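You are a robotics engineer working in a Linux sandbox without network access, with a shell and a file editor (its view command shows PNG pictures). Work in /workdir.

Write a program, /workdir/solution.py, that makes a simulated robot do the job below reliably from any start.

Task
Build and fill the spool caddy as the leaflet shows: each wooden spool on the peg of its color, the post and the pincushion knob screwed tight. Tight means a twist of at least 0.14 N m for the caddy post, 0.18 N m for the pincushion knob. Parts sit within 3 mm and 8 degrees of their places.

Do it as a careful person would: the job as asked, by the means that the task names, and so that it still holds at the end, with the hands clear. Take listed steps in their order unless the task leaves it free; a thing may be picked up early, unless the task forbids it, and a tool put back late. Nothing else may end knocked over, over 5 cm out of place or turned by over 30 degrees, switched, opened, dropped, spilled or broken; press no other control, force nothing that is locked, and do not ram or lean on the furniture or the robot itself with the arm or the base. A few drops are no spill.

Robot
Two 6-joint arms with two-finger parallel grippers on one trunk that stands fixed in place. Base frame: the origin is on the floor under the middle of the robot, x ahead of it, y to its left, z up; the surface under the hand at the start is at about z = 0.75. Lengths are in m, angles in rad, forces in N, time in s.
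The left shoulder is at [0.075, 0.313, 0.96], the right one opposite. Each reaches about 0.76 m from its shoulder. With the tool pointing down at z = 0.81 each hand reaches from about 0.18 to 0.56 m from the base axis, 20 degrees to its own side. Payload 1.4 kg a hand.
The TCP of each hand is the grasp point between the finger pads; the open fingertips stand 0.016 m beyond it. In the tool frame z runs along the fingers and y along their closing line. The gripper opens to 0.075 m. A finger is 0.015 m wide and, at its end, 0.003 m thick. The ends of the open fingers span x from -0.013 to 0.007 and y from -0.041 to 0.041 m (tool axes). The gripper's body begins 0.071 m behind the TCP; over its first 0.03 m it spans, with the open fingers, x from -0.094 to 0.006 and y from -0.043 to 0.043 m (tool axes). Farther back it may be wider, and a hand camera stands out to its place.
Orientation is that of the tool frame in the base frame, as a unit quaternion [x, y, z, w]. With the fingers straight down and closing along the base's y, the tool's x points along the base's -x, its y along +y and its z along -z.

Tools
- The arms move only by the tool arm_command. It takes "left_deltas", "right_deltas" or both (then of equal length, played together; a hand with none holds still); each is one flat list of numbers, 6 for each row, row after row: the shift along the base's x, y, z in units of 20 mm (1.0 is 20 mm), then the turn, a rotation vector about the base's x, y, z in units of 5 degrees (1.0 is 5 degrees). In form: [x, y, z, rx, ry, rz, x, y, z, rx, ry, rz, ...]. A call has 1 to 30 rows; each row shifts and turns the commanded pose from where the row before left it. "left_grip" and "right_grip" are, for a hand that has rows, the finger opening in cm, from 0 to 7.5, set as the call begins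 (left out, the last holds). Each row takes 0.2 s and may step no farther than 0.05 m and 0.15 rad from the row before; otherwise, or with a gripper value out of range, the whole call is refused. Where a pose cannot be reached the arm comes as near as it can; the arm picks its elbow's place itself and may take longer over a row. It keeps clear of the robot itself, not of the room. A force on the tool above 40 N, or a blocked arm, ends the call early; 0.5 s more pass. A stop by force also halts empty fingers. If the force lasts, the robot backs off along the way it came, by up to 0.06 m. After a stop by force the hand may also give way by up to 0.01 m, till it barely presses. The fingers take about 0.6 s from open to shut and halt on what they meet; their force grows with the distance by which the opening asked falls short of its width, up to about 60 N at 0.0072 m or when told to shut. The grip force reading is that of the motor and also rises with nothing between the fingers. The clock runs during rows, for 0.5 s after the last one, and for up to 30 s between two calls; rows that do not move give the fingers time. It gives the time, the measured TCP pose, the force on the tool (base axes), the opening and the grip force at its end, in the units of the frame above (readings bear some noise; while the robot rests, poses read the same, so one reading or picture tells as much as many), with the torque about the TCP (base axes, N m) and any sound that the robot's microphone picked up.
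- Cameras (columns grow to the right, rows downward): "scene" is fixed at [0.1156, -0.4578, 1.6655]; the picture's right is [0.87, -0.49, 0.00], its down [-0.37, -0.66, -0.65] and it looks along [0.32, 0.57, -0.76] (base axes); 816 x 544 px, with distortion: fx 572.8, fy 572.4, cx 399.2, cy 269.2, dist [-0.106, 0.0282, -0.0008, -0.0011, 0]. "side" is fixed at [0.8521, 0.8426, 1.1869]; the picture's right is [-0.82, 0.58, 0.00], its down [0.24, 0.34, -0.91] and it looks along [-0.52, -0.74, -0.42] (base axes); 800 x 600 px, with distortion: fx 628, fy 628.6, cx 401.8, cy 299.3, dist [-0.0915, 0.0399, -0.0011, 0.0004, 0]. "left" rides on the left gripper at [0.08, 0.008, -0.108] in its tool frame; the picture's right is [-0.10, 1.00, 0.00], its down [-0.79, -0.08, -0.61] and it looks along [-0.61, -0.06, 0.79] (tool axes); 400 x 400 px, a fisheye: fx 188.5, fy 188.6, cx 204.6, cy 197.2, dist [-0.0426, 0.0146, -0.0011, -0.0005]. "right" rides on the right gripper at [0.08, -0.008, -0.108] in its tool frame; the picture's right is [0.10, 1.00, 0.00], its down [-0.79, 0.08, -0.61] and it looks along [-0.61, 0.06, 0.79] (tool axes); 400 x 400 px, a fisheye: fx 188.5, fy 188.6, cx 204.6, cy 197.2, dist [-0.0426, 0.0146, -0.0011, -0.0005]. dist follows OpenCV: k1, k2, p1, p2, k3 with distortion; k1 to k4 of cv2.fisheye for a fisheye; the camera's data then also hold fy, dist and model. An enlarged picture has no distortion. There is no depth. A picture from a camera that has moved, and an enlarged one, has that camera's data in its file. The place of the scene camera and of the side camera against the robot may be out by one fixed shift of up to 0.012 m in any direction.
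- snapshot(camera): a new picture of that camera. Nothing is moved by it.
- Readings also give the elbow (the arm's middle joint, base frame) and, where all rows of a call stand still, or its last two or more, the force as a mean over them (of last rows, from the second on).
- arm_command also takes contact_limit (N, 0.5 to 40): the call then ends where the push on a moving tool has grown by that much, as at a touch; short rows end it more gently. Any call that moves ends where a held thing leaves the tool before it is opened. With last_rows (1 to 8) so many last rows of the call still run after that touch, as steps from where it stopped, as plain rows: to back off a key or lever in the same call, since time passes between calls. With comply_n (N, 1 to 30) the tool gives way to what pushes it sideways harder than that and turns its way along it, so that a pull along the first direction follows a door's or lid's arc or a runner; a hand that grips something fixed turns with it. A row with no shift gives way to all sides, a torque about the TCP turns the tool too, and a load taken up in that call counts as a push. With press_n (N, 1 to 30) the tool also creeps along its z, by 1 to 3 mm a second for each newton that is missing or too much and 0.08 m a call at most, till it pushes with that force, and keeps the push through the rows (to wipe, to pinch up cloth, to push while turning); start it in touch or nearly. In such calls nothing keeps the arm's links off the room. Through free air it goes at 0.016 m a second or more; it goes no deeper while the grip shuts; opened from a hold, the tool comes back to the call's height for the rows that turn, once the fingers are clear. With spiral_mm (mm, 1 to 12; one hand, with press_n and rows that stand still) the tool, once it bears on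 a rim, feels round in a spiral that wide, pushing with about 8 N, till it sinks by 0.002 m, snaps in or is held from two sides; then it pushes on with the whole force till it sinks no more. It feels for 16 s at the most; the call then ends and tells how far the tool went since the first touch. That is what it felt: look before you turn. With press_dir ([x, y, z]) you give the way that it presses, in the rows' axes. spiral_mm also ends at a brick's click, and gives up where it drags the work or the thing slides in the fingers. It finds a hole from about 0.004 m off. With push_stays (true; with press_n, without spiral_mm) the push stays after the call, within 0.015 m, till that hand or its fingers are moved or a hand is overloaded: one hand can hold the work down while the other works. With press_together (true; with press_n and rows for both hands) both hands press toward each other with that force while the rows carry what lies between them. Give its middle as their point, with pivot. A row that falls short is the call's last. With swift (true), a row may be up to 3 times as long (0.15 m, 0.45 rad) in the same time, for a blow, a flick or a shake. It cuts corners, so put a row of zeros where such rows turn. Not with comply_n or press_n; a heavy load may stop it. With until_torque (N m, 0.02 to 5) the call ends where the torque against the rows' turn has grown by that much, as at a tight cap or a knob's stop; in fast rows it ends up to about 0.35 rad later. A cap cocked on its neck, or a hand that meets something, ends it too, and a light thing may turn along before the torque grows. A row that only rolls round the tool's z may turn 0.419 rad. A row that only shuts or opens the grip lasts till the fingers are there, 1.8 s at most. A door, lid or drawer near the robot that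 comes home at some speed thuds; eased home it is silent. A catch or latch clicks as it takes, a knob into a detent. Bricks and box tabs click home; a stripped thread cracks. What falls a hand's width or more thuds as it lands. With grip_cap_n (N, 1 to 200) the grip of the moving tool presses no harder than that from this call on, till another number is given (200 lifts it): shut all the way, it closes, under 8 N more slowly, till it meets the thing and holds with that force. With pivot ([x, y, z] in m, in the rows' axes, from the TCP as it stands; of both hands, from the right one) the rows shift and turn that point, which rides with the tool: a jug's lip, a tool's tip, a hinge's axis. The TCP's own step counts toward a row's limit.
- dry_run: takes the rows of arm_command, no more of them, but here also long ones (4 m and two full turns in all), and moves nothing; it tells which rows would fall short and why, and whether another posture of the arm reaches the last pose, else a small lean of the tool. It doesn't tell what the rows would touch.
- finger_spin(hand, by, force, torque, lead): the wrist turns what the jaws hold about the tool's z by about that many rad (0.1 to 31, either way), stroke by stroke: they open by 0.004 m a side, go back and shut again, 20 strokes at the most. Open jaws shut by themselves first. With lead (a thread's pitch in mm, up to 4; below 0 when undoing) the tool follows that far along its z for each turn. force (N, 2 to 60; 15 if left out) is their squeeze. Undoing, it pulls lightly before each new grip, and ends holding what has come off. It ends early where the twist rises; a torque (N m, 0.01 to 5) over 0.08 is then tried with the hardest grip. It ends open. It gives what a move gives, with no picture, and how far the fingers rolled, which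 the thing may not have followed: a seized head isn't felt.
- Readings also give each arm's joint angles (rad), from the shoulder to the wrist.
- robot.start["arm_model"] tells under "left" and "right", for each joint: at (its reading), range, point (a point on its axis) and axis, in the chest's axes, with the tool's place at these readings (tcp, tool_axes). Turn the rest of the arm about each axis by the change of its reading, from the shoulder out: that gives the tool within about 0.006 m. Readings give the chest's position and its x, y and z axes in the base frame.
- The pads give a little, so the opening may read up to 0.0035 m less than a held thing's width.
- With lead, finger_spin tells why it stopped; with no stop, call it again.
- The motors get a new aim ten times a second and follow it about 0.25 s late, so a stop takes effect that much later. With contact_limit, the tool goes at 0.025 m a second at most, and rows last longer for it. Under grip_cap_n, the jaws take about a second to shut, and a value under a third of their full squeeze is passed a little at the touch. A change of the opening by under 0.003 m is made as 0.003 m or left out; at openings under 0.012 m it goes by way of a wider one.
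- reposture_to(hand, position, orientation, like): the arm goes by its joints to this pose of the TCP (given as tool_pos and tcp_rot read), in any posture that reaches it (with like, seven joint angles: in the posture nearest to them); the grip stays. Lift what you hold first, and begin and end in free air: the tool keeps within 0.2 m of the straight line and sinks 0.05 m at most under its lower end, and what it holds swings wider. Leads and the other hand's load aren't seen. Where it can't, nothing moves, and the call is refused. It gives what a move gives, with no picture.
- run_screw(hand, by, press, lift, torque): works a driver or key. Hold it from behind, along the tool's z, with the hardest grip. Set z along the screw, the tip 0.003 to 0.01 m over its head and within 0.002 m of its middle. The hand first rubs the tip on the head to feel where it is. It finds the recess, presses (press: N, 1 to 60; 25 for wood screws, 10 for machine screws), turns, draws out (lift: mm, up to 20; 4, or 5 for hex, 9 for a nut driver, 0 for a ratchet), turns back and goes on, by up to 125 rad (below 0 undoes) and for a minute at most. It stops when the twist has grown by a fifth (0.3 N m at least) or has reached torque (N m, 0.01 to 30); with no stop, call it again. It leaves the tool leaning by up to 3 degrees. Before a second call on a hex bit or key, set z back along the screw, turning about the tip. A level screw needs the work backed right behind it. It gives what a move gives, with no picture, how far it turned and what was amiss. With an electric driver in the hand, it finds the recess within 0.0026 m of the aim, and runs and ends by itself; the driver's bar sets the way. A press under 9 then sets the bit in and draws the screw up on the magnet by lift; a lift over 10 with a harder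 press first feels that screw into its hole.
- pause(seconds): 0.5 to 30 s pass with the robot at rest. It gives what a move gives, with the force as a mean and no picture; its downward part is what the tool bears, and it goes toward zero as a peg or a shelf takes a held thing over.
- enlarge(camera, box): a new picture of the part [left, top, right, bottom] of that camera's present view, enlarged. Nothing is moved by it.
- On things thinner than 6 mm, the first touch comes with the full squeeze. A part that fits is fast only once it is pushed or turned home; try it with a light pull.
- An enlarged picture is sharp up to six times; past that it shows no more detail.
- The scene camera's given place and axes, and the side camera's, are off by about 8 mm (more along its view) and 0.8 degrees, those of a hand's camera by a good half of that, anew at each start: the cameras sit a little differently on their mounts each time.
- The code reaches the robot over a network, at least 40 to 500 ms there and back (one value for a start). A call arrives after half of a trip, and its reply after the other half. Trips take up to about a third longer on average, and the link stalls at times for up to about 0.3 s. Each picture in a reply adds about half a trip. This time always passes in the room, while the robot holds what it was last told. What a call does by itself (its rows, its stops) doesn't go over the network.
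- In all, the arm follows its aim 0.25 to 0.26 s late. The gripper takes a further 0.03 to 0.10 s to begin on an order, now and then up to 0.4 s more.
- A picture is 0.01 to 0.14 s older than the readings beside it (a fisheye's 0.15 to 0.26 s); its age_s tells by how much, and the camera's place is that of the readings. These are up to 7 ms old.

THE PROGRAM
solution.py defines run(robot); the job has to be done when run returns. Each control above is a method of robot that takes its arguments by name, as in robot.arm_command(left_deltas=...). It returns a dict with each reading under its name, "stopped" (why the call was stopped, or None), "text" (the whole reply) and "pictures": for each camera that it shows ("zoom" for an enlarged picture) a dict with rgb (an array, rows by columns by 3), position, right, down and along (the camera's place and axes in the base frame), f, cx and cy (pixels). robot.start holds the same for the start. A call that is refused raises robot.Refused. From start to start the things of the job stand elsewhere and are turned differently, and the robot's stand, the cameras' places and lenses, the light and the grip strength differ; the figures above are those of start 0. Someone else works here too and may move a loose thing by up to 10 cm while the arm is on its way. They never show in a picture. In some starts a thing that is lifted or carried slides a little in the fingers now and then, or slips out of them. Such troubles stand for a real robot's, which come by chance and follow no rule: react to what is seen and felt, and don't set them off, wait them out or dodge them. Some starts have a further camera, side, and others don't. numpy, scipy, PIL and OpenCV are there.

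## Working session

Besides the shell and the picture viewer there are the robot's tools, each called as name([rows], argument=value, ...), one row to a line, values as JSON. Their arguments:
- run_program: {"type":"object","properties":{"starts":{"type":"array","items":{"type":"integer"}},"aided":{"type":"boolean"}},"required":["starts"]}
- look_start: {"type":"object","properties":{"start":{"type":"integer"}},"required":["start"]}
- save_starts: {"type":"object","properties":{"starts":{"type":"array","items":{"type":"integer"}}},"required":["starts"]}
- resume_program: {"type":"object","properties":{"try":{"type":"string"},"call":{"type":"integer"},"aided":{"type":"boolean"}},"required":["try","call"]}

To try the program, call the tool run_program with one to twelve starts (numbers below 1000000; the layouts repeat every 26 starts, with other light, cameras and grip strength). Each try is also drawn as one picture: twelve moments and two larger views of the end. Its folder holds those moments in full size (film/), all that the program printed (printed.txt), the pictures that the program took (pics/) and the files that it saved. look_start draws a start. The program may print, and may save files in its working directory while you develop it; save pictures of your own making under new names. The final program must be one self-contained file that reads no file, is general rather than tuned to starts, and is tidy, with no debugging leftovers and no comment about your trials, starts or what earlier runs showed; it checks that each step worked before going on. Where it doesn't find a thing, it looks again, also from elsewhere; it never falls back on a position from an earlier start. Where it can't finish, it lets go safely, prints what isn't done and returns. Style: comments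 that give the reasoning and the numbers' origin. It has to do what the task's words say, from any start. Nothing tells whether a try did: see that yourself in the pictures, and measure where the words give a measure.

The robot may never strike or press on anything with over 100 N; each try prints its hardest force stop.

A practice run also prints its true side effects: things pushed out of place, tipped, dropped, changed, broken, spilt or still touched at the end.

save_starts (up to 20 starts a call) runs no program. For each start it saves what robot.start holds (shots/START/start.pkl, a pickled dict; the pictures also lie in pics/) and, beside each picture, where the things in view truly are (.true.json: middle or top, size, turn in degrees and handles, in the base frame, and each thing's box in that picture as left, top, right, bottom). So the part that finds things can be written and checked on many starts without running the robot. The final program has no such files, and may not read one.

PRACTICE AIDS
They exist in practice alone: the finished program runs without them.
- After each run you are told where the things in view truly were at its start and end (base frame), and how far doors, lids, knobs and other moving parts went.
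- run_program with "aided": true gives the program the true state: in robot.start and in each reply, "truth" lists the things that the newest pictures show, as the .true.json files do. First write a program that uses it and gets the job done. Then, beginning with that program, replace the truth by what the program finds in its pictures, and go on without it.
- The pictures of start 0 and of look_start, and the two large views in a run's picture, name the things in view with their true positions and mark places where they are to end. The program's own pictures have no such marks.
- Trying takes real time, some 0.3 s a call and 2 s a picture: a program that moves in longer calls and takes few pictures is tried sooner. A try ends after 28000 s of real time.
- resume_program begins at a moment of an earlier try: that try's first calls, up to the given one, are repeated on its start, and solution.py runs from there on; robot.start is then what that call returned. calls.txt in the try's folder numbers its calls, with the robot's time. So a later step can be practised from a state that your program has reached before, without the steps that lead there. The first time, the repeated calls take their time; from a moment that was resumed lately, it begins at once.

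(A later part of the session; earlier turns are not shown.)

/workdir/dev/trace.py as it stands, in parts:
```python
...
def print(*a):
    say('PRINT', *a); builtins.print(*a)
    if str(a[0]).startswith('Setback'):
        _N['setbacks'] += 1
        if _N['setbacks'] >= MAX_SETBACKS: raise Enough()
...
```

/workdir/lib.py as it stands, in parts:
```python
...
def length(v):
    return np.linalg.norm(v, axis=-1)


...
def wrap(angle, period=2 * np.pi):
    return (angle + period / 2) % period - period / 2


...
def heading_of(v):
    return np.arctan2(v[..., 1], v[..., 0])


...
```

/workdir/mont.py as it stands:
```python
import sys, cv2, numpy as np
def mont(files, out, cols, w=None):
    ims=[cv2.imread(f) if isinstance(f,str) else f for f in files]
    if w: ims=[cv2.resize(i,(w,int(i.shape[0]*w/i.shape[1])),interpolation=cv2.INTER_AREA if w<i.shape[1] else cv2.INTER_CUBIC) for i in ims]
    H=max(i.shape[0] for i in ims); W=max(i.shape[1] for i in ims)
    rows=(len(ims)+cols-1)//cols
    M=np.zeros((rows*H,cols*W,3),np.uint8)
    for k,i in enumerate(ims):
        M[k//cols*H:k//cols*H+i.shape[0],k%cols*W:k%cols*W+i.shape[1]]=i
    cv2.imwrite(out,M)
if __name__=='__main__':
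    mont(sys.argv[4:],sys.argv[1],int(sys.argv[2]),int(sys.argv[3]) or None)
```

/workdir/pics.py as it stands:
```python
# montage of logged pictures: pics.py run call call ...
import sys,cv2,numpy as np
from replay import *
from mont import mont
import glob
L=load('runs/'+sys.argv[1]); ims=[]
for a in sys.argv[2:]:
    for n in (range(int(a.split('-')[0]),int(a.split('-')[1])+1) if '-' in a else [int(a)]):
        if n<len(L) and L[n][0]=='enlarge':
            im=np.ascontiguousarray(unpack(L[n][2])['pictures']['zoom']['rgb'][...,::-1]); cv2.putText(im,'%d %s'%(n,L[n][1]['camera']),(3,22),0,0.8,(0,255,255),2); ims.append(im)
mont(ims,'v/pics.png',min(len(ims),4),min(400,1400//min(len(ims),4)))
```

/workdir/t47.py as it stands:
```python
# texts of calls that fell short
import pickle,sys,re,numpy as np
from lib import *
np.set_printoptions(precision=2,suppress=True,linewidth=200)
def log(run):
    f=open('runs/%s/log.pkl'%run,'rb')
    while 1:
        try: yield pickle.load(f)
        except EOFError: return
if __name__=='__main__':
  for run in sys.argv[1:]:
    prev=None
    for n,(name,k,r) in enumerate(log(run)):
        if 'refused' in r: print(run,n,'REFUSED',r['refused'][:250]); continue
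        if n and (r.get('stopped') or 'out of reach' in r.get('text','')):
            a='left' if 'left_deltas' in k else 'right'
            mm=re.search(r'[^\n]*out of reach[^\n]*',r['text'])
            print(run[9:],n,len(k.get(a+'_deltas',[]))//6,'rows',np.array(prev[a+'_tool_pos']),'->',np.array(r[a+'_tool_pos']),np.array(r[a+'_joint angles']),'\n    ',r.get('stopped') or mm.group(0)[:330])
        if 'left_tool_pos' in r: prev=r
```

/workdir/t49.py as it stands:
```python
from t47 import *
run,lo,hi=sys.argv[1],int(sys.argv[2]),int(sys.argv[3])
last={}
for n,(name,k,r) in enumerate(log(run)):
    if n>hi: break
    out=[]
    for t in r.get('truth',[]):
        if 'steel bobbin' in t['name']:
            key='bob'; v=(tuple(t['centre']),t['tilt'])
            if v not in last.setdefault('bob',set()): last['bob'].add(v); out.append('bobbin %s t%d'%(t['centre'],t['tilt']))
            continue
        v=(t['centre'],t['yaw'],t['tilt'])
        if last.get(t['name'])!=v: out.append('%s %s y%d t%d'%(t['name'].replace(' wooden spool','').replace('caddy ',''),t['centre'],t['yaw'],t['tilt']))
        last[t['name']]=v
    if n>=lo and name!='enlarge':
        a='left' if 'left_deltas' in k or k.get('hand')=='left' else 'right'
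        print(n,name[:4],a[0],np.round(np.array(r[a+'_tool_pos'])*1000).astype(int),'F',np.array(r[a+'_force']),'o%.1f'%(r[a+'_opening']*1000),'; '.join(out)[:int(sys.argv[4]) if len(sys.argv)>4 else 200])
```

```bash
cd /workdir && ./sy 029 39 850 1010 170; python3 t49.py 029_start39 865 940 260 | cut -c1-300;  python3 pics.py 029_start39 930-944
```

```text
[850 1434] hover [-0.45 -0.08 0.] [515 -202 760] t0 ok
[851 1437] down err [-1.57 -2.81 2.55] F [1.6 -0.6 3.5]
[854 1440] held [0.29 -0.05 0.8] swing 1.2 open 15.5/7.2 sup 0.63
[856 1447] held [1.32 0.17 -1.74] swing 2.7 open 15.5/7.2 sup 0.56
[857 1447] gauge [-7.54 1.85 29.3] lean [0.08 3.12 0.] + sup 0.77
[859 1450] gauge [-2.53 2. 21.56] lean [0.36 -2.1 0.] + sup 0.89
[861 1453] gauge [-5.3 1.94 22.39] lean [0.43 1.01 0.] + sup 0.83
[865 1459] aim 1236:2.2@2 36:1.2@2 36:1.2@2 3:0.6@3
[866 1459] gauge [-1.07 0.24 17.32] lean [0.03 1.88 0.] + sup 0.82
[873 1470] aim 236:3.6@1 36:3.4@1 2346:1.8@5 1256:0.6@8 2:1.0@7 156:1.3@7 156:2.7@10
[879 1474] inspect [-2.51 0.81 0.05] lean [-0.71 -0.07 0.] +-+ sup
[879 1474] PRINT Setback: the thimble does not sit right.
[883 1480] plan thimble [498 208 869] t0 left cost 1.40 seat pitch 40 open 33 q [-0.31 0.37 0.31 0.32 0.37 -0.54]
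[885 1494] hover [3.76 8.92 -1.18] [502 217 868] t0 ok
[886 1497] down err [-0.52 -0.59 -0.13] F [-0.7 0.9 3.1]
[889 1500] held [-1.27 -0.01 0.47] swing 0.7 open 15.1/6.2 sup 0.90
[891 1505] held [0.12 0.01 -0.28] swing 0.4 open 15.1/6.2 sup 0.81
[893 1505] gauge [-4.91 14.02 29.14] lean [-0.13 -1.65 0.] ++ sup 0.84
[895 1507] gauge [-3.94 1.09 22.11] lean [0.12 0.53 0.] + sup 0.97
[897 1510] aim 236:0.5@4 6:0.3@4
[898 1510] gauge [-0.24 -0.29 18.05] lean [-1.24 0.78 0.] + sup 0.92
[901 1515] aim 236:3.1@1 3:1.1@4 3:0.8@4
[907 1520] inspect [1.06 0.66 0.22] lean [-0.44 0.42 0.] +-+ sup
[910 1529] down err [0.75 -0.46 0.96] F [0.6 -0.1 3.8]
[915 1542] stroke 110 0.00 caddy 106.8 off [-1.92 2.16] drift [0.27 2.41] [87.0, -115.0, 86.0, -116.0]
[920 1558] stroke 110 0.00 caddy 110.1 off [-3. 0.69] drift [-0.27 0.12] [-23.0, 135.0, -23.0, 134.0]
[926 1572] stroke 71 0.00 caddy 69.8 off [-3.31 2.27] drift [-1.87 3.53] [-93.0, 65.0, -94.0, 63.0]
[939 1583] GONE blue [600 218 790] t0
[944 1583] GONE thimble [510 166 867] t0
[1006 1583] search None True blue err [-54 -78 41] t0; thimble err [112 114 -44] t0
[1006 1583] plan blue [545 140 831] t89 NONE
[1006 1583] PRINT Setback: no hand can get at the blue spool.
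[1010 1583] plan blue [541 133 831] t90 left cost 8.77 stage [0.23 0.14] t90 pitch -25 open 60 q [-0.55 1.08 -0.7 1.21 0.4 1.54]
866 arm_ l [500 217 878] F [-3.5 -0.1 -0.5] o15.5 brass thimble [0.503, 0.214, 0.869] y-152 t1
867 arm_ l [500 217 878] F [ 1.2 -0.3 -0.8] o15.0 brass thimble [0.503, 0.215, 0.868] y-145 t1
868 arm_ l [500 216 883] F [ 1.5  0.7 -1.2] o14.6 brass thimble [0.504, 0.215, 0.873] y-143 t5
869 arm_ l [502 214 885] F [-0.3  0.3 -0.5] o14.6 brass thimble [0.506, 0.213, 0.876] y-131 t5
870 arm_ l [502 214 883] F [-0.2  1.2  1.1] o14.6 brass thimble [0.506, 0.214, 0.874] y-131 t5
871 arm_ l [501 214 883] F [-0.3  0.5  0.2] o14.6 brass thimble [0.505, 0.213, 0.875] y-124 t5
872 arm_ l [501 214 886] F [1.5 0.4 0. ] o14.6 brass thimble [0.504, 0.214, 0.878] y-115 t6
873 arm_ l [499 214 876] F [-1.8  1.1  1.9] o14.6 brass thimble [0.503, 0.215, 0.868] y-114 t4
874 arm_ l [500 214 875] F [-6.8  2.8  0.8] o25.7 brass thimble [0.503, 0.215, 0.868] y-114 t0
875 arm_ l [501 213 924] F [-0.4  0.7 -4.7] o25.7 purple [0.604, 0.197, 0.79] y-116 t0; yellow [0.48, 0.165, 0.79] y138 t0; blue [0.581, 0.145, 0.79] y-42 t0; orange [0.479, 0.222, 0.79] y-36 t0; upper tier [0.538, 0.194, 0.861] y-166 t0
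879 arm_ l [500 213 969] F [ 0.2  0.8 -4.9] o25.7 
880 arm_ l [ 276  403 1041] F [ 1.  -1.  -3.9] o25.7 
883 arm_ l [494 203 926] F [0.2 0.4 2.7] o32.6 
885 arm_ l [496 212 878] F [-0.7  0.9  3.1] o32.6 
886 arm_ l [497 211 879] F [0.3 1.2 4.1] o15.1 brass thimble [0.504, 0.214, 0.868] y-114 t0
887 arm_ l [498 211 926] F [ 1.1  0.9 -3.4] o15.1 brass thimble [0.504, 0.214, 0.914] y-114 t0
889 arm_ l [498 231 908] F [0.3 1.3 3.8] o15.1 brass thimble [0.505, 0.229, 0.897] y-151 t1
893 arm_ l [496 218 901] F [0.7 1.3 2.2] o15.1 brass thimble [0.503, 0.216, 0.889] y-153 t0
895 arm_ l [499 216 897] F [ 0.3  0.4 -0.3] o15.1 brass thimble [0.506, 0.214, 0.885] y-151 t1
896 arm_ l [500 216 898] F [ 2.4 -0.3 -0.3] o15.1 
898 arm_ l [497 217 881] F [-3.2  0.4 -1.1] o15.1 brass thimble [0.503, 0.215, 0.869] y-151 t3
899 arm_ l [500 216 884] F [ 1.1  0.5 -0.9] o15.1 brass thimble [0.506, 0.214, 0.871] y-151 t3
900 arm_ l [500 216 884] F [0.4 0.1 0.4] o15.1 brass thimble [0.507, 0.215, 0.871] y-151 t2
901 arm_ l [500 217 881] F [-0.6 -1.   0.4] o15.1 brass thimble [0.507, 0.215, 0.868] y-151 t3
902 arm_ l [501 216 880] F [2.2 0.7 3.2] o24.1 brass thimble [0.507, 0.215, 0.868] y-151 t0
903 arm_ l [502 216 929] F [-1.   0.8 -4.7] o24.1 
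907 arm_ l [534 190 943] F [0.5 0.8 2.1] o64.1 
909 arm_ l [535 191 898] F [ 0.6 -0.1  3.8] o64.1 
910 arm_ l [535 192 897] F [0.8 0.5 4.2] o44.0 orange [0.479, 0.221, 0.79] y-36 t0; upper tier [0.539, 0.194, 0.861] y-166 t0; brass thimble [0.507, 0.214, 0.868] y-151 t0; pincushion knob [0.539, 0.194, 0.89] y-8 t0
911 arm_ l [539 199 901] F [-10.6  -1.7  -2.5] o44.0 base [0.539, 0.192, 0.775] y87 t0; green [0.482, 0.224, 0.79] y72 t180; white [0.578, 0.139, 0.79] y-109 t0; red [0.605, 0.188, 0.79] y-97 t0; purple [0.521, 0.129, 0.79] y137 t0; yellow [0.528, 0.257, 0.79] y31 t0; blue [0.479, 0.166, 0.79] y-149
912 arm_ l [538 198 902] F [ 0.4 -1.1  0.6] o63.9 base [0.539, 0.191, 0.775] y87 t0; green [0.482, 0.223, 0.79] y71 t180; white [0.577, 0.138, 0.79] y-109 t0; red [0.605, 0.187, 0.79] y-98 t0; yellow [0.529, 0.256, 0.79] y30 t0; blue [0.479, 0.166, 0.79] y-150 t0; orange [0.583, 0.24, 0.79] y-144 t0
913 arm_ l [536 186 898] F [-7.9  4.8 -1.4] o63.9 
915 arm_ l [534 188 898] F [-5.6  4.7 -0.4] o43.9 yellow [0.528, 0.256, 0.79] y31 t0; bobbin [0.51, 0.166, 0.863] t0; pincushion knob [0.539, 0.191, 0.891] y-116 t0
916 arm_ l [540 198 902] F [-11.8  -2.7  -1.1] o43.9 base [0.54, 0.189, 0.775] y-23 t0; green [0.589, 0.233, 0.79] y-38 t180; white [0.477, 0.171, 0.79] y141 t0; red [0.514, 0.129, 0.79] y153 t0; purple [0.487, 0.228, 0.79] y27 t0; yellow [0.605, 0.178, 0.791] y-79 t0; blue [0.536, 0.255, 0.79] y101
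917 arm_ l [538 198 902] F [-10.8  -2.3  -2. ] o63.9 green [0.589, 0.232, 0.79] y-38 t180; purple [0.487, 0.227, 0.79] y27 t0; yellow [0.605, 0.177, 0.79] y-79 t0; blue [0.537, 0.255, 0.79] y101 t0; orange [0.571, 0.131, 0.79] y106 t0; upper tier [0.54, 0.189, 0.861] y-23 t0; bobbin [0.504, 0.175, 0
918 arm_ l [535 186 897] F [-9.3  4.5 -1.2] o63.9 
920 arm_ l [534 187 897] F [ 8.7 -3.6 -0.1] o63.9 
921 arm_ l [534 186 897] F [ 6.  -3.1  0.3] o44.2 yellow [0.604, 0.177, 0.79] y-79 t0; blue [0.537, 0.254, 0.79] y101 t0; upper tier [0.54, 0.189, 0.861] y-24 t0; pincushion knob [0.54, 0.189, 0.891] y134 t0
922 arm_ l [535 198 898] F [-9.4 -0.7  0.7] o44.2 base [0.54, 0.192, 0.775] y-93 t0; green [0.597, 0.16, 0.79] y-108 t180; white [0.501, 0.245, 0.79] y71 t0; red [0.474, 0.196, 0.79] y83 t0; purple [0.557, 0.255, 0.79] y-43 t0; yellow [0.551, 0.127, 0.79] y-149 t0; blue [0.6, 0.217, 0.79] y31 t0; or
923 arm_ l [534 197 899] F [-9.3 -0.3 -0.3] o64.3 green [0.597, 0.16, 0.79] y-109 t180; purple [0.558, 0.255, 0.79] y-43 t0; yellow [0.55, 0.127, 0.79] y-149 t0; orange [0.496, 0.143, 0.79] y36 t0; upper tier [0.54, 0.191, 0.861] y-94 t0; bobbin [0.514, 0.22, 0.863] t0; bobbin [0.565, 0.162, 0.863] 
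924 arm_ l [534 187 897] F [-9.9  5.  -0.7] o64.3 
926 arm_ l [534 188 943] F [-0.9  1.5 -4.3] o64.3 
927 arm_ l [534 188 987] F [-9.3  5.3 -4.8] o64.3 
928 arm_ l [ 274  405 1040] F [3.7 1.2 2.8] o64.3 
```

View /workdir/v/pics.png

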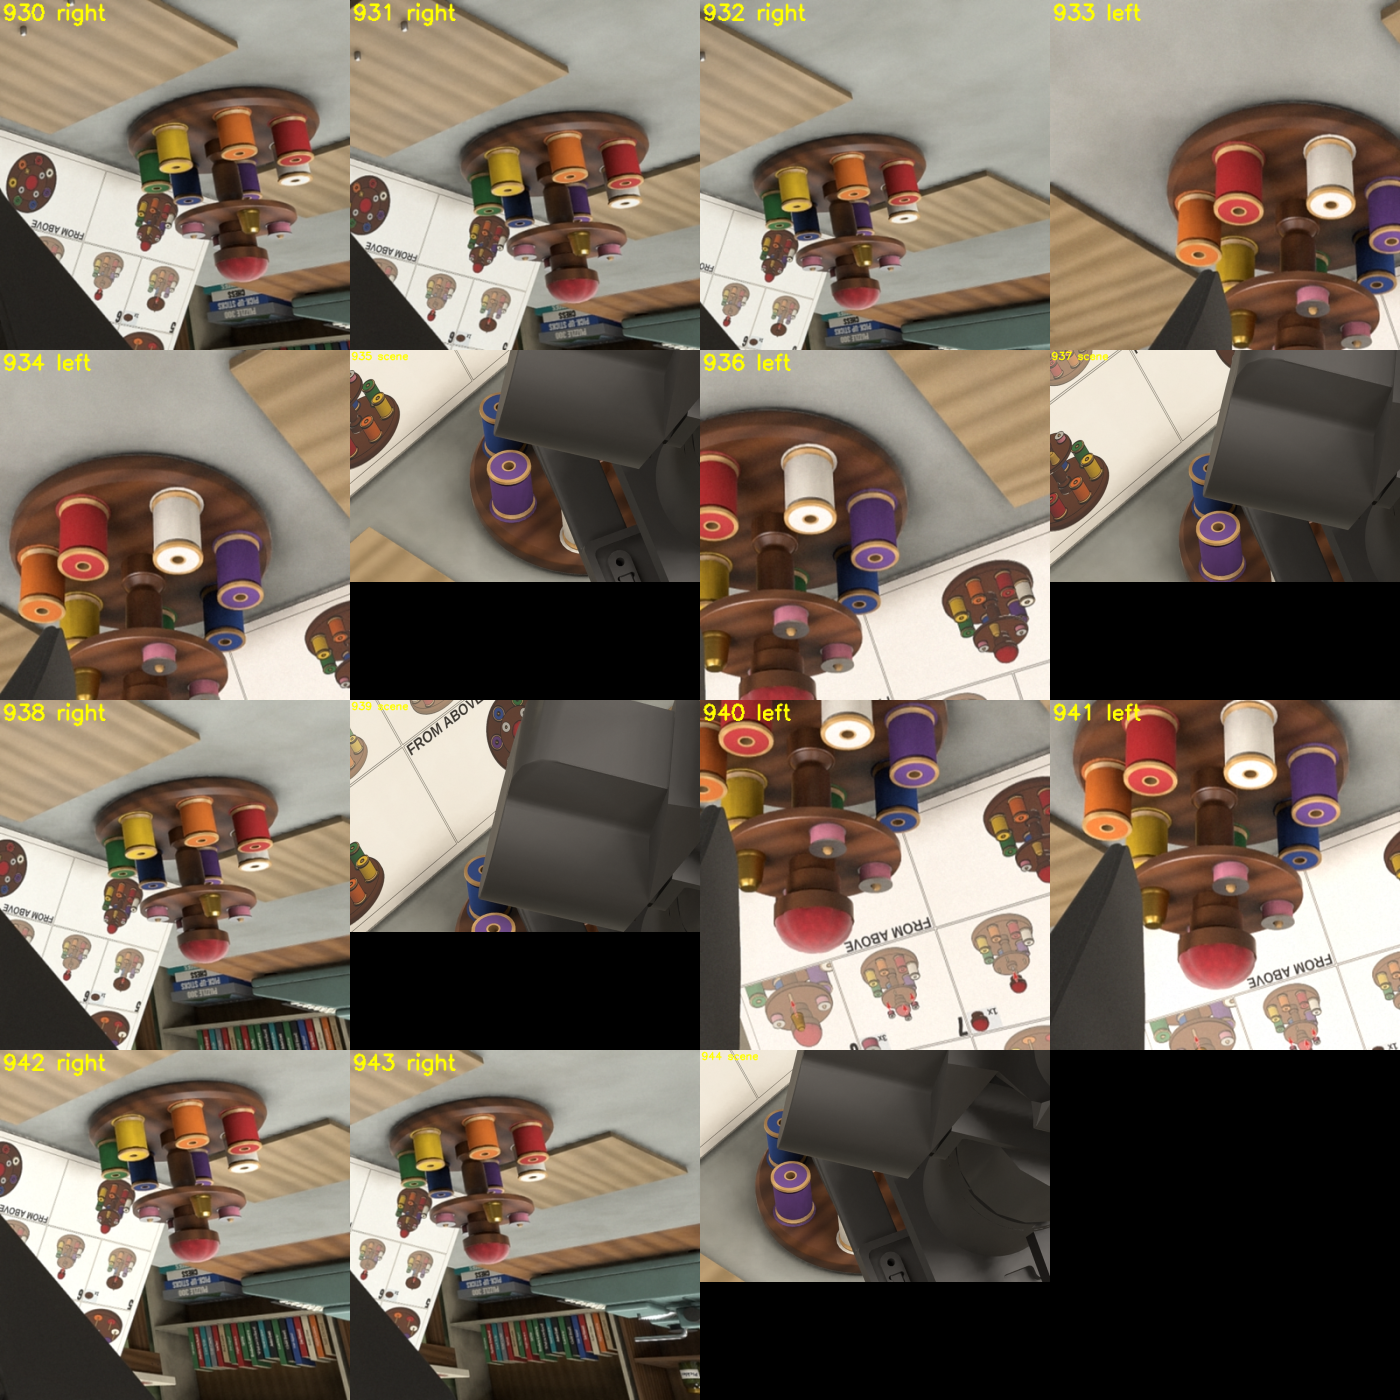

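```bash
cd /workdir && cat > t51.py <<'E'
# final state of runs from the last truths
from t47 import *
import glob
for run in sys.argv[1:]:
    last={};first={}
    for n,(name,k,r) in enumerate(log(run)):
        for t in r.get('truth',[]): last[t['name']]=t; first.setdefault(t['name'],t)
    tier,th,b=last['upper caddy tier'],last['brass thimble'],last['caddy base']
    d=np.array(th['centre'][:2])-tier['centre'][:2]; a=wrap(heading_of(d)-np.radians(tier['yaw'])-np.pi/4,np.pi/2)
    print(run,'thimble radial %.1f tang %.1f'%(length(d)*1000-39,a*39),'t',th['tilt'],'tier-base',round(wrap((tier['yaw']-b['yaw']),90)),'base moved',(np.array(b['centre'])-first['caddy base']['centre'])[:2]*1000,round(wrap(b['yaw']-first['caddy base']['yaw'],360)),'knob z',last['pincushion knob']['centre'][2])
E
python3 t51.py 029_start{3,4,5,7,8,9,14,39}; ./sy 029 15 335 490 200
```

```text
029_start3 thimble radial 0.1 tang 0.1 t 0 tier-base -2 base moved [1. 8.] 0 knob z 0.89
029_start4 thimble radial -2.1 tang 0.3 t 0 tier-base -1 base moved [-48.  30.] 7 knob z 0.89
029_start5 thimble radial -2.2 tang 0.8 t 0 tier-base -1 base moved [3. 8.] 0 knob z 0.89
029_start7 thimble radial -1.2 tang 1.7 t 0 tier-base 1 base moved [ 1. -1.] -3 knob z 0.89
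029_start8 thimble radial -1.5 tang -0.1 t 0 tier-base -1 base moved [-1.  6.] 0 knob z 0.89
029_start9 thimble radial -0.1 tang 2.1 t 0 tier-base 0 base moved [0. 2.] 5 knob z 0.89
029_start14 thimble radial -0.7 tang 0.2 t 0 tier-base 0 base moved [0. 8.] 0 knob z 0.89
029_start39 thimble radial -1.4 tang -0.4 t 0 tier-base 0 base moved [1. 5.] 6 knob z 0.89
[338 619] hover [0.04 0.62 0.] [598 409 779] t0 ok
[339 624] down err [0.06 -0.08 0.92] F [-0.5 1.4 2.8]
[342 628] held [0.11 -0.25 1.04] swing 0.4 open 28.9/20.2 sup 0.84
[344 634] held [0.15 0.07 -0.27] swing 0.1 open 28.9/20.2 sup 0.72
[346 634] gauge [-1.11 -2.77 43.99] lean [-0.07 -0.1 0.] ++ sup 0.79
[352 652] PRINT Setback: the left arm was stopped: it cannot go on that way.
[356 655] held [0.07 0.03 -0.22] swing 0.2 open 28.9/20.2 sup 0.80
[358 666] down err [0.14 -0.28 -0.6] F [1.1 1.3 4.]
[373 675] plan red [440 240 770] t0 left cost 0.21 seat pitch 35 open 44 q [-0.13 0.43 0.69 -0.06 -0.06 0.05]
[378 690] hover [-1.33 0.1 0.] [439 240 770] t0 ok
[379 695] down err [-0.07 0.44 0.21] F [1.4 1.6 3.8]
[382 699] held [-0.63 0.13 2.19] swing 0.6 open 28.9/20.2 sup 0.83
[384 703] held [0.14 0.05 -0.3] swing 0.0 open 28.9/20.2 sup 0.78
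[387 703] gauge [-3.51 1.56 43.44] lean [-0.25 -0.24 0.] +++ sup 0.84
[390 710] aim 236:2.0@2 3:1.6@6 3:0.3@5
[392 710] gauge [1.02 -0.51 34.64] lean [-1.03 0.62 0.] ++ sup 0.80
[393 713] aim 236:0.5@5
[396 719] enter OK 2:0.9@-4 W:2.6@-10
[402 725] inspect [-0.4 -0.2 -0.33] lean [-0.08 -0.16 0.] +++ sup
[402 725] plan white [478 355 779] t0 left cost 0.04 seat pitch 40 open 44 q [0.13 0.48 0.61 -0.12 -0. -0.02]
[407 733] hover [-1.9 28.98 26.56] [476 384 806] t85 REPLAN
[407 733] plan white [476 384 806] t85 left cost 2.95 seat pitch 62 open 44 q [0.4 0.5 0.86 -0.66 -0.61 0.37]
[410 744] GONE white [476 384 806] t85
[475 744] search None False white err [102 -437 -9] t0; purple err [3 5 0] t0; blue err [1 6 0] t0; tier err [-2 2 0] t0; knob err [-2 1 0] t0; bobbin err [-3 2 0] t0; bobbin err [-3 2 0] t0; bobbin e
[475 744] hover [201.21 -455.46 -36.11] [678 -71 770] t75 REPLAN
[475 744] plan white [678 -71 770] t75 NONE
[475 744] PRINT Setback: no hand can get at the white spool.
[486 822] plan white [678 -71 770] t75 NONE
[486 822] plan white [678 -71 770] t75 NONE
[486 822] plan white [678 -71 770] t75 NONE
[486 822] plan white [678 -71 770] t75 NONE
[486 822] plan white [678 -71 770] t75 NONE
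[486 822] PRINT Setback: no hand can get at the white spool.
```

```bash
cd /workdir && ./sy 029 3 735 800 170;  python3 t49.py 029_start3 750 772 200 | cut -c1-250; grep stroke runs/029_start4/say.txt | sed 's/  */ /g' | cut -c1-100 | awk 'NR<14 || NR%5==0'
```

```text
[736 1388] down err [-0.71 -1.02 0.32] F [-0.7 1. 3.]
[741 1401] stroke 94 0.00 caddy 92.2 off [-2.23 -0.78] drift [-3.07 -1.86] [-57.0, -102.0, 31.0, -123.0]
[742 1405] plan thimble [625 -239 769] t0 right cost 0.98 seat pitch 40 open 33 q [0.09 0.89 -0.09 0. 0.06 -0.08]
[745 1417] hover [-0.06 1.98 0.] [625 -237 769] t0 ok
[746 1420] down err [0.11 0.35 1.42] F [-0.4 1.9 3.4]
[749 1423] held [0.03 -0.14 -0.5] swing 0.7 open 15.1/7.2 sup 0.96
[751 1428] held [0.52 -0.03 -0.77] swing 0.4 open 15.1/7.2 sup 0.86
[752 1428] gauge [-3.91 2.82 25.5] lean [0.21 0.36 0.] + sup 0.85
[754 1432] aim 236:3.3@7 23:0.2@3
[755 1432] gauge [1. -0.59 16.29] lean [1.21 -0.09 0.] + sup 0.87
[757 1436] aim 256:0.7@4 6:0.2@4
[762 1440] inspect [2.52 -1.83 -0.23] lean [-0.26 0.29 0.] ++ sup
[762 1440] PRINT Setback: the thimble does not sit right.
[765 1445] PRINT Setback: the right arm was stopped: stopped in row 3 (right hand): the force on the tool passed its limit at 40 N (the readings are from after the stop);
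[768 1449] PRINT Setback: the right arm was stopped: stopped in row 2 (right hand): the force on the tool passed its limit at 40 N (the readings are from after the stop);
[771 1454] plan thimble [527 49 867] t0 right cost 2.09 seat pitch 52 open 33 q [0.49 0.83 -0.35 0.33 0.69 -0.68]
[774 1469] hover [0. 0. 0.] [527 49 867] t0 ok
[775 1474] down err [1.28 0.47 2.54] F [1.6 0.9 2.7]
[778 1478] held [-1.18 0.1 -0.07] swing 1.0 open 14.6/6.2 sup 0.71
[780 1482] held [0.21 0.14 -0.66] swing 0.9 open 14.6/6.2 sup 0.83
[781 1482] gauge [-6.66 -1.36 26.86] lean [0.25 1.33 0.] + sup 0.71
[785 1488] aim 235:2.0@7 36:1.4@7 36:1.0@6 3:0.2@5
[786 1488] gauge [2.52 -0.19 18.15] lean [2.35 -0.08 0.] + sup 0.84
[788 1491] gauge [-3.3 -3.71 23.64] lean [-0.42 -0.25 0.] + sup 0.81
[791 1496] aim 235:2.1@8 3:1.7@2 3:0.6@3
[792 1496] gauge [0.79 0.56 15.04] lean [2.16 0.24 0.] + sup 0.82
[795 1501] aim 236:1.4@6 356:2.5@6 36:0.2@2
[800 1505] inspect [-1.03 0.12 -0.18] lean [0.32 0.91 0.] ++ sup
752 arm_ r [539  54 910] F [-2.  -0.7 -2.1] o15.1 brass thimble [0.543, 0.05, 0.887] y48 t0
753 arm_ r [537  52 907] F [ 1.4  1.  -0.3] o15.1 brass thimble [0.54, 0.048, 0.884] y48 t1
755 arm_ r [537  52 892] F [-5.6 -2.9 -1.5] o15.1 brass thimble [0.54, 0.048, 0.87] y50 t2
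756 arm_ r [537  52 893] F [-5.7 -2.9 -1.6] o15.1 
757 arm_ r [538  52 892] F [-11.5  -6.6  -1.5] o15.1 brass thimble [0.541, 0.048, 0.87] y50 t2
758 arm_ r [539  51 893] F [-13.1  -6.1  -2.2] o25.2 brass thimble [0.541, 0.048, 0.868] y50 t0
759 arm_ r [541  52 938] F [-12.3  -6.6  -3.3] o25.2 
762 arm_ r [528  44 990] F [-15.2  -8.5  -7.7] o25.2 
763 arm_ r [520  26 959] F [-12.5  -9.7  -8.6] o25.2 
764 repo r [514  27 951] F [10.   6.1  3. ] o25.2 
765 arm_ r [499  16 971] F [-26.1 -12.4 -18. ] o25.2 
766 arm_ r [496  14 962] F [7.2 3.8 1.1] o25.2 
767 repo r [496  14 963] F [3.8 2.6 0.5] o25.2 
768 arm_ r [ 270 -401 1040] F [ 4.6 -0.6  4.1] o25.2 
771 arm_ r [538  48 937] F [0.3 0.6 3.3] o33.2 
[178 250] stroke 110 3.00 caddy -0.1 off [-1.48 -0.25] drift [-0.74 0.11] [-87.0, 38.0, -90.0, 23.0]
[183 264] stroke 110 3.00 caddy 1.0 off [-2.43 1.26] drift [-2.5 -0.27] [-88.0, -72.0, -90.0, 23.0]
[188 278] stroke 110 3.00 caddy 0.6 off [-2.01 0.42] drift [-2.89 -0.85] [-89.0, 179.0, -90.0, 23.0]
[193 292] stroke 110 3.00 caddy 0.2 off [-0.98 -0.25] drift [-1.76 -1.93] [-89.0, 69.0, -90.0, 23.0]
[198 306] stroke 110 3.00 caddy -0.5 off [-1.91 0.36] drift [-3.02 -0.08] [-89.0, -41.0, -90.0, 23.0
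[203 320] stroke 110 3.00 caddy 1.1 off [-2.23 0.25] drift [-4.66 -0.48] [-90.0, -150.0, -90.0, 23.0
[208 334] stroke 110 3.00 caddy 1.0 off [-2.94 1.29] drift [-6.17 -0.09] [-91.0, 100.0, -90.0, 23.0]
[214 349] stroke 110 3.00 caddy 0.4 off [-1.87 -0.63] drift [-6.67 -0.19] [-91.0, -9.0, -90.0, 23.0]
[219 364] stroke 110 3.00 caddy 0.1 off [-2.57 1.54] drift [-6.95 0.19] [-91.0, -119.0, -90.0, 23.0]
[224 378] stroke 110 3.00 caddy 8.8 off [-2.41 0.7 ] drift [-3.12 2.68] [-100.0, 134.0, -90.0, 23.0]
[229 392] stroke 110 3.00 caddy 108.7 off [-2.53 1.67] drift [-2.83 2.25] [151.0, 25.0, -90.0, 23.0]
[548 846] stroke 110 2.00 caddy -2.5 off [-3.23 -1.3 ] drift [-9.97 4.19] [153.0, 27.0, -27.0, -54.0
[554 862] stroke 110 2.00 caddy -2.1 off [-3.34 -1.72] drift [-10.18 1.32] [155.0, 29.0, -25.0, -164
[566 896] stroke 110 2.00 caddy 0.8 off [-4.6 0.01] drift [-11.46 -0.3 ] [154.0, 27.0, -26.0, -23.0]
[596 979] stroke 110 2.00 caddy -0.8 off [-3.1 -2.21] drift [-9.77 -5.22] [155.0, 29.0, -25.0, 147.0
[625 1061] stroke 110 2.00 caddy 0.8 off [-2.95 -0.78] drift [-14.16 -4.7 ] [150.0, 24.0, -30.0, -44
[654 1144] stroke 110 2.00 caddy -0.2 off [-1.02 -3.16] drift [-15.66 -4.28] [148.0, 21.0, -33.0, 12
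[788 1407] stroke 110 0.00 caddy 108.3 off [-0.05 0.6 ] drift [3.07 3.53] [132.0, 6.0, -48.0, 24.0]
```

```bash
cd /workdir && python3 t49.py 029_start15 400 412 400 | cut -c1-450; python3 pics.py 029_start15 403-404 408-425
```

```text
402 arm_ l [466 350 824] F [0.2 1.  3.5] o43.7 white [0.569, 0.368, 0.779] y-37 t0
407 arm_ l [463 379 838] F [0.  1.8 3.8] o43.7 
```

View /workdir/v/pics.png

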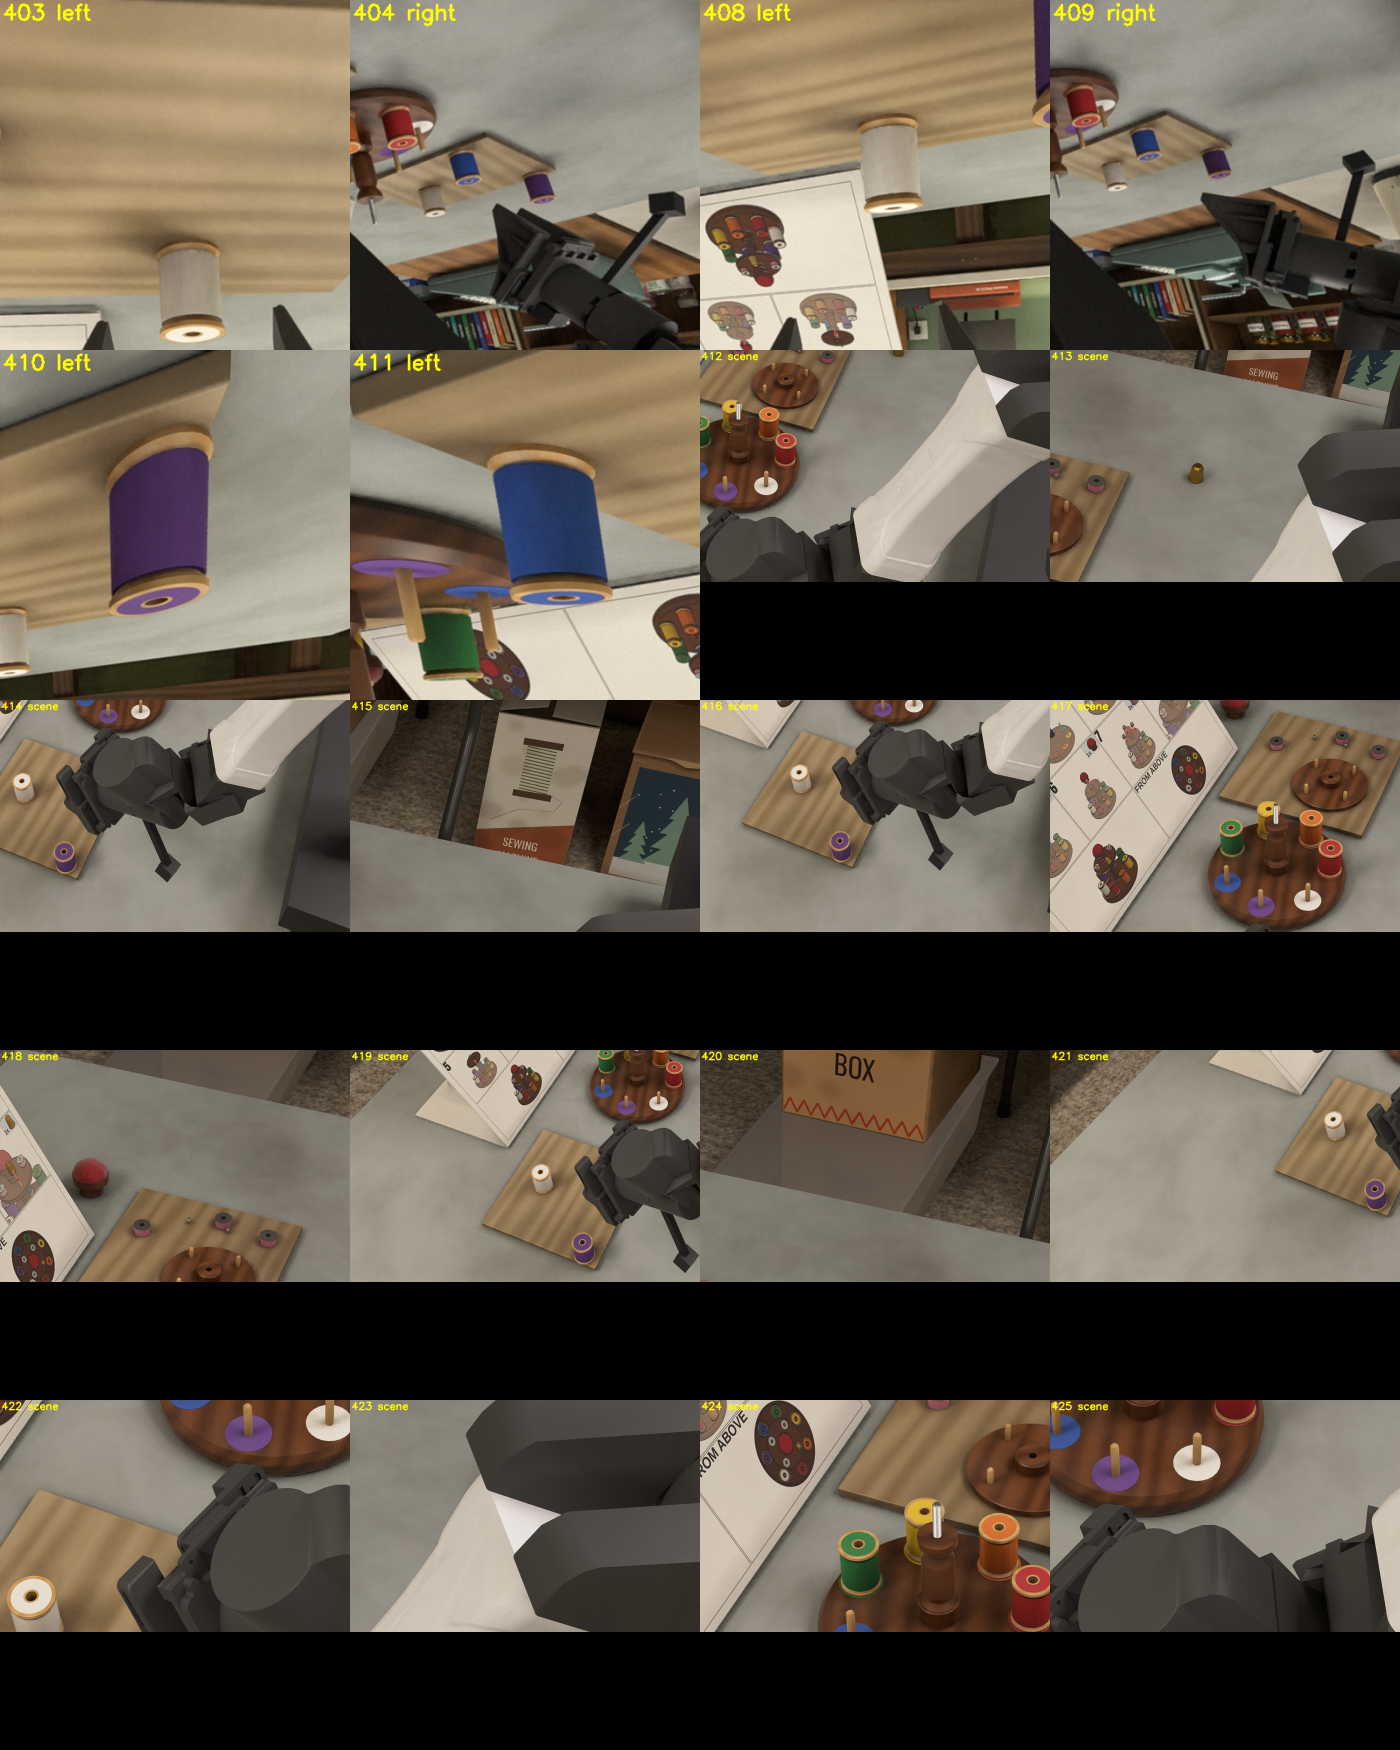

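```bash
cd /workdir && cat replay.py; grep STATE runs/029_start15/say.txt; grep -n "search" runs/029_start15/say.txt | cut -c1-400 | head -3
```

```text
import pickle, cv2, numpy as np
def load(path):
    out=[]
    with open(path+'/log.pkl','rb') as f:
        while True:
            try: out.append(pickle.load(f))
            except Exception: break
    return out
def unpack(r):
    r=dict(r); r['pictures']={c:{**p,'rgb':cv2.imdecode(p['rgb'],1)} for c,p in r.get('pictures',{}).items()}; return r
class Ended(BaseException): pass
class Replay:
    offline=True
    class Refused(Exception): pass
    def __init__(s,path,until=None):
        s.log=load(path); s.start=unpack(s.log[0][2]); s.n=1; s.until=until or len(s.log); s.truth={t['name'] + (str(t['centre']) if 'bobbin' in t['name'] else ''):t for t in s.start.get('truth',[])}; s.clock=0
    def __getattr__(s,name):
        if name.startswith('__'): raise AttributeError(name)
        def f(**k):
            if s.n>=s.until: raise Ended('end of log at %d'%s.n)
            n,kk,r=s.log[s.n]
            if n!=name: raise Ended('call %d: log has %s, program calls %s'%(s.n,n,name))
            s.n+=1
            if 'refused' in r: raise s.Refused(r['refused'])
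            for t in r.get('truth',[]): s.truth[t['name'] + (str(t['centre']) if 'bobbin' in t['name'] else '')]=t
            s.clock=r.get('clock',s.clock)
            return unpack(r)
        return f
[100 107] STATE survey after call 99
[205 401] STATE 0 after call 204
[256 463] STATE 1 after call 255
[287 510] STATE 2 after call 286
[332 606] STATE 3 after call 331
[402 725] STATE 4 after call 401
6:[100 107] search None False cpu 26.56 post err [2 0 0] t84; green err [1 0 0] t0; yellow err [1 0 0] t0; orange err [1 0 1] t90; red err [2 0 0] t0; white err [1 0 0] t0; purple err [2 0 0] t0; blue err [1 0 0] t0; tier err [0 0 0] t0; knob err [ 0 -1  0] t0; bobbin err [-1  0  0] t0; bobbin err [-1  0  0] t0; bobbin err [-1  0  0] t0; thimble err [-1  0 -1] t0
35:[229 409] search None False cpu 4.21 green err [0 2 0] t0; yellow err [0 3 0] t0; orange err [0 2 1] t90; red err [0 2 0] t0; white err [ 1 15  0] t0; purple err [1 3 0] t0; blue err [ 0 12  0] t0; tier err [-3  1  0] t0; knob err [-3  1  0] t0; bobbin err [-4  2  0] t0; bobbin err [-4  1  0] t0; bobbin err [-4  2  0] t0; thimble err [-4  2 -1] t0
100:[475 744] search None False cpu 41.61 white err [ 102 -437   -9] t0; purple err [3 5 0] t0; blue err [1 6 0] t0; tier err [-2  2  0] t0; knob err [-2  1  0] t0; bobbin err [-3  2  0] t0; bobbin err [-3  2  0] t0; bobbin err [-3  2  0] t0; thimble err [-3  2 -1] t0
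```

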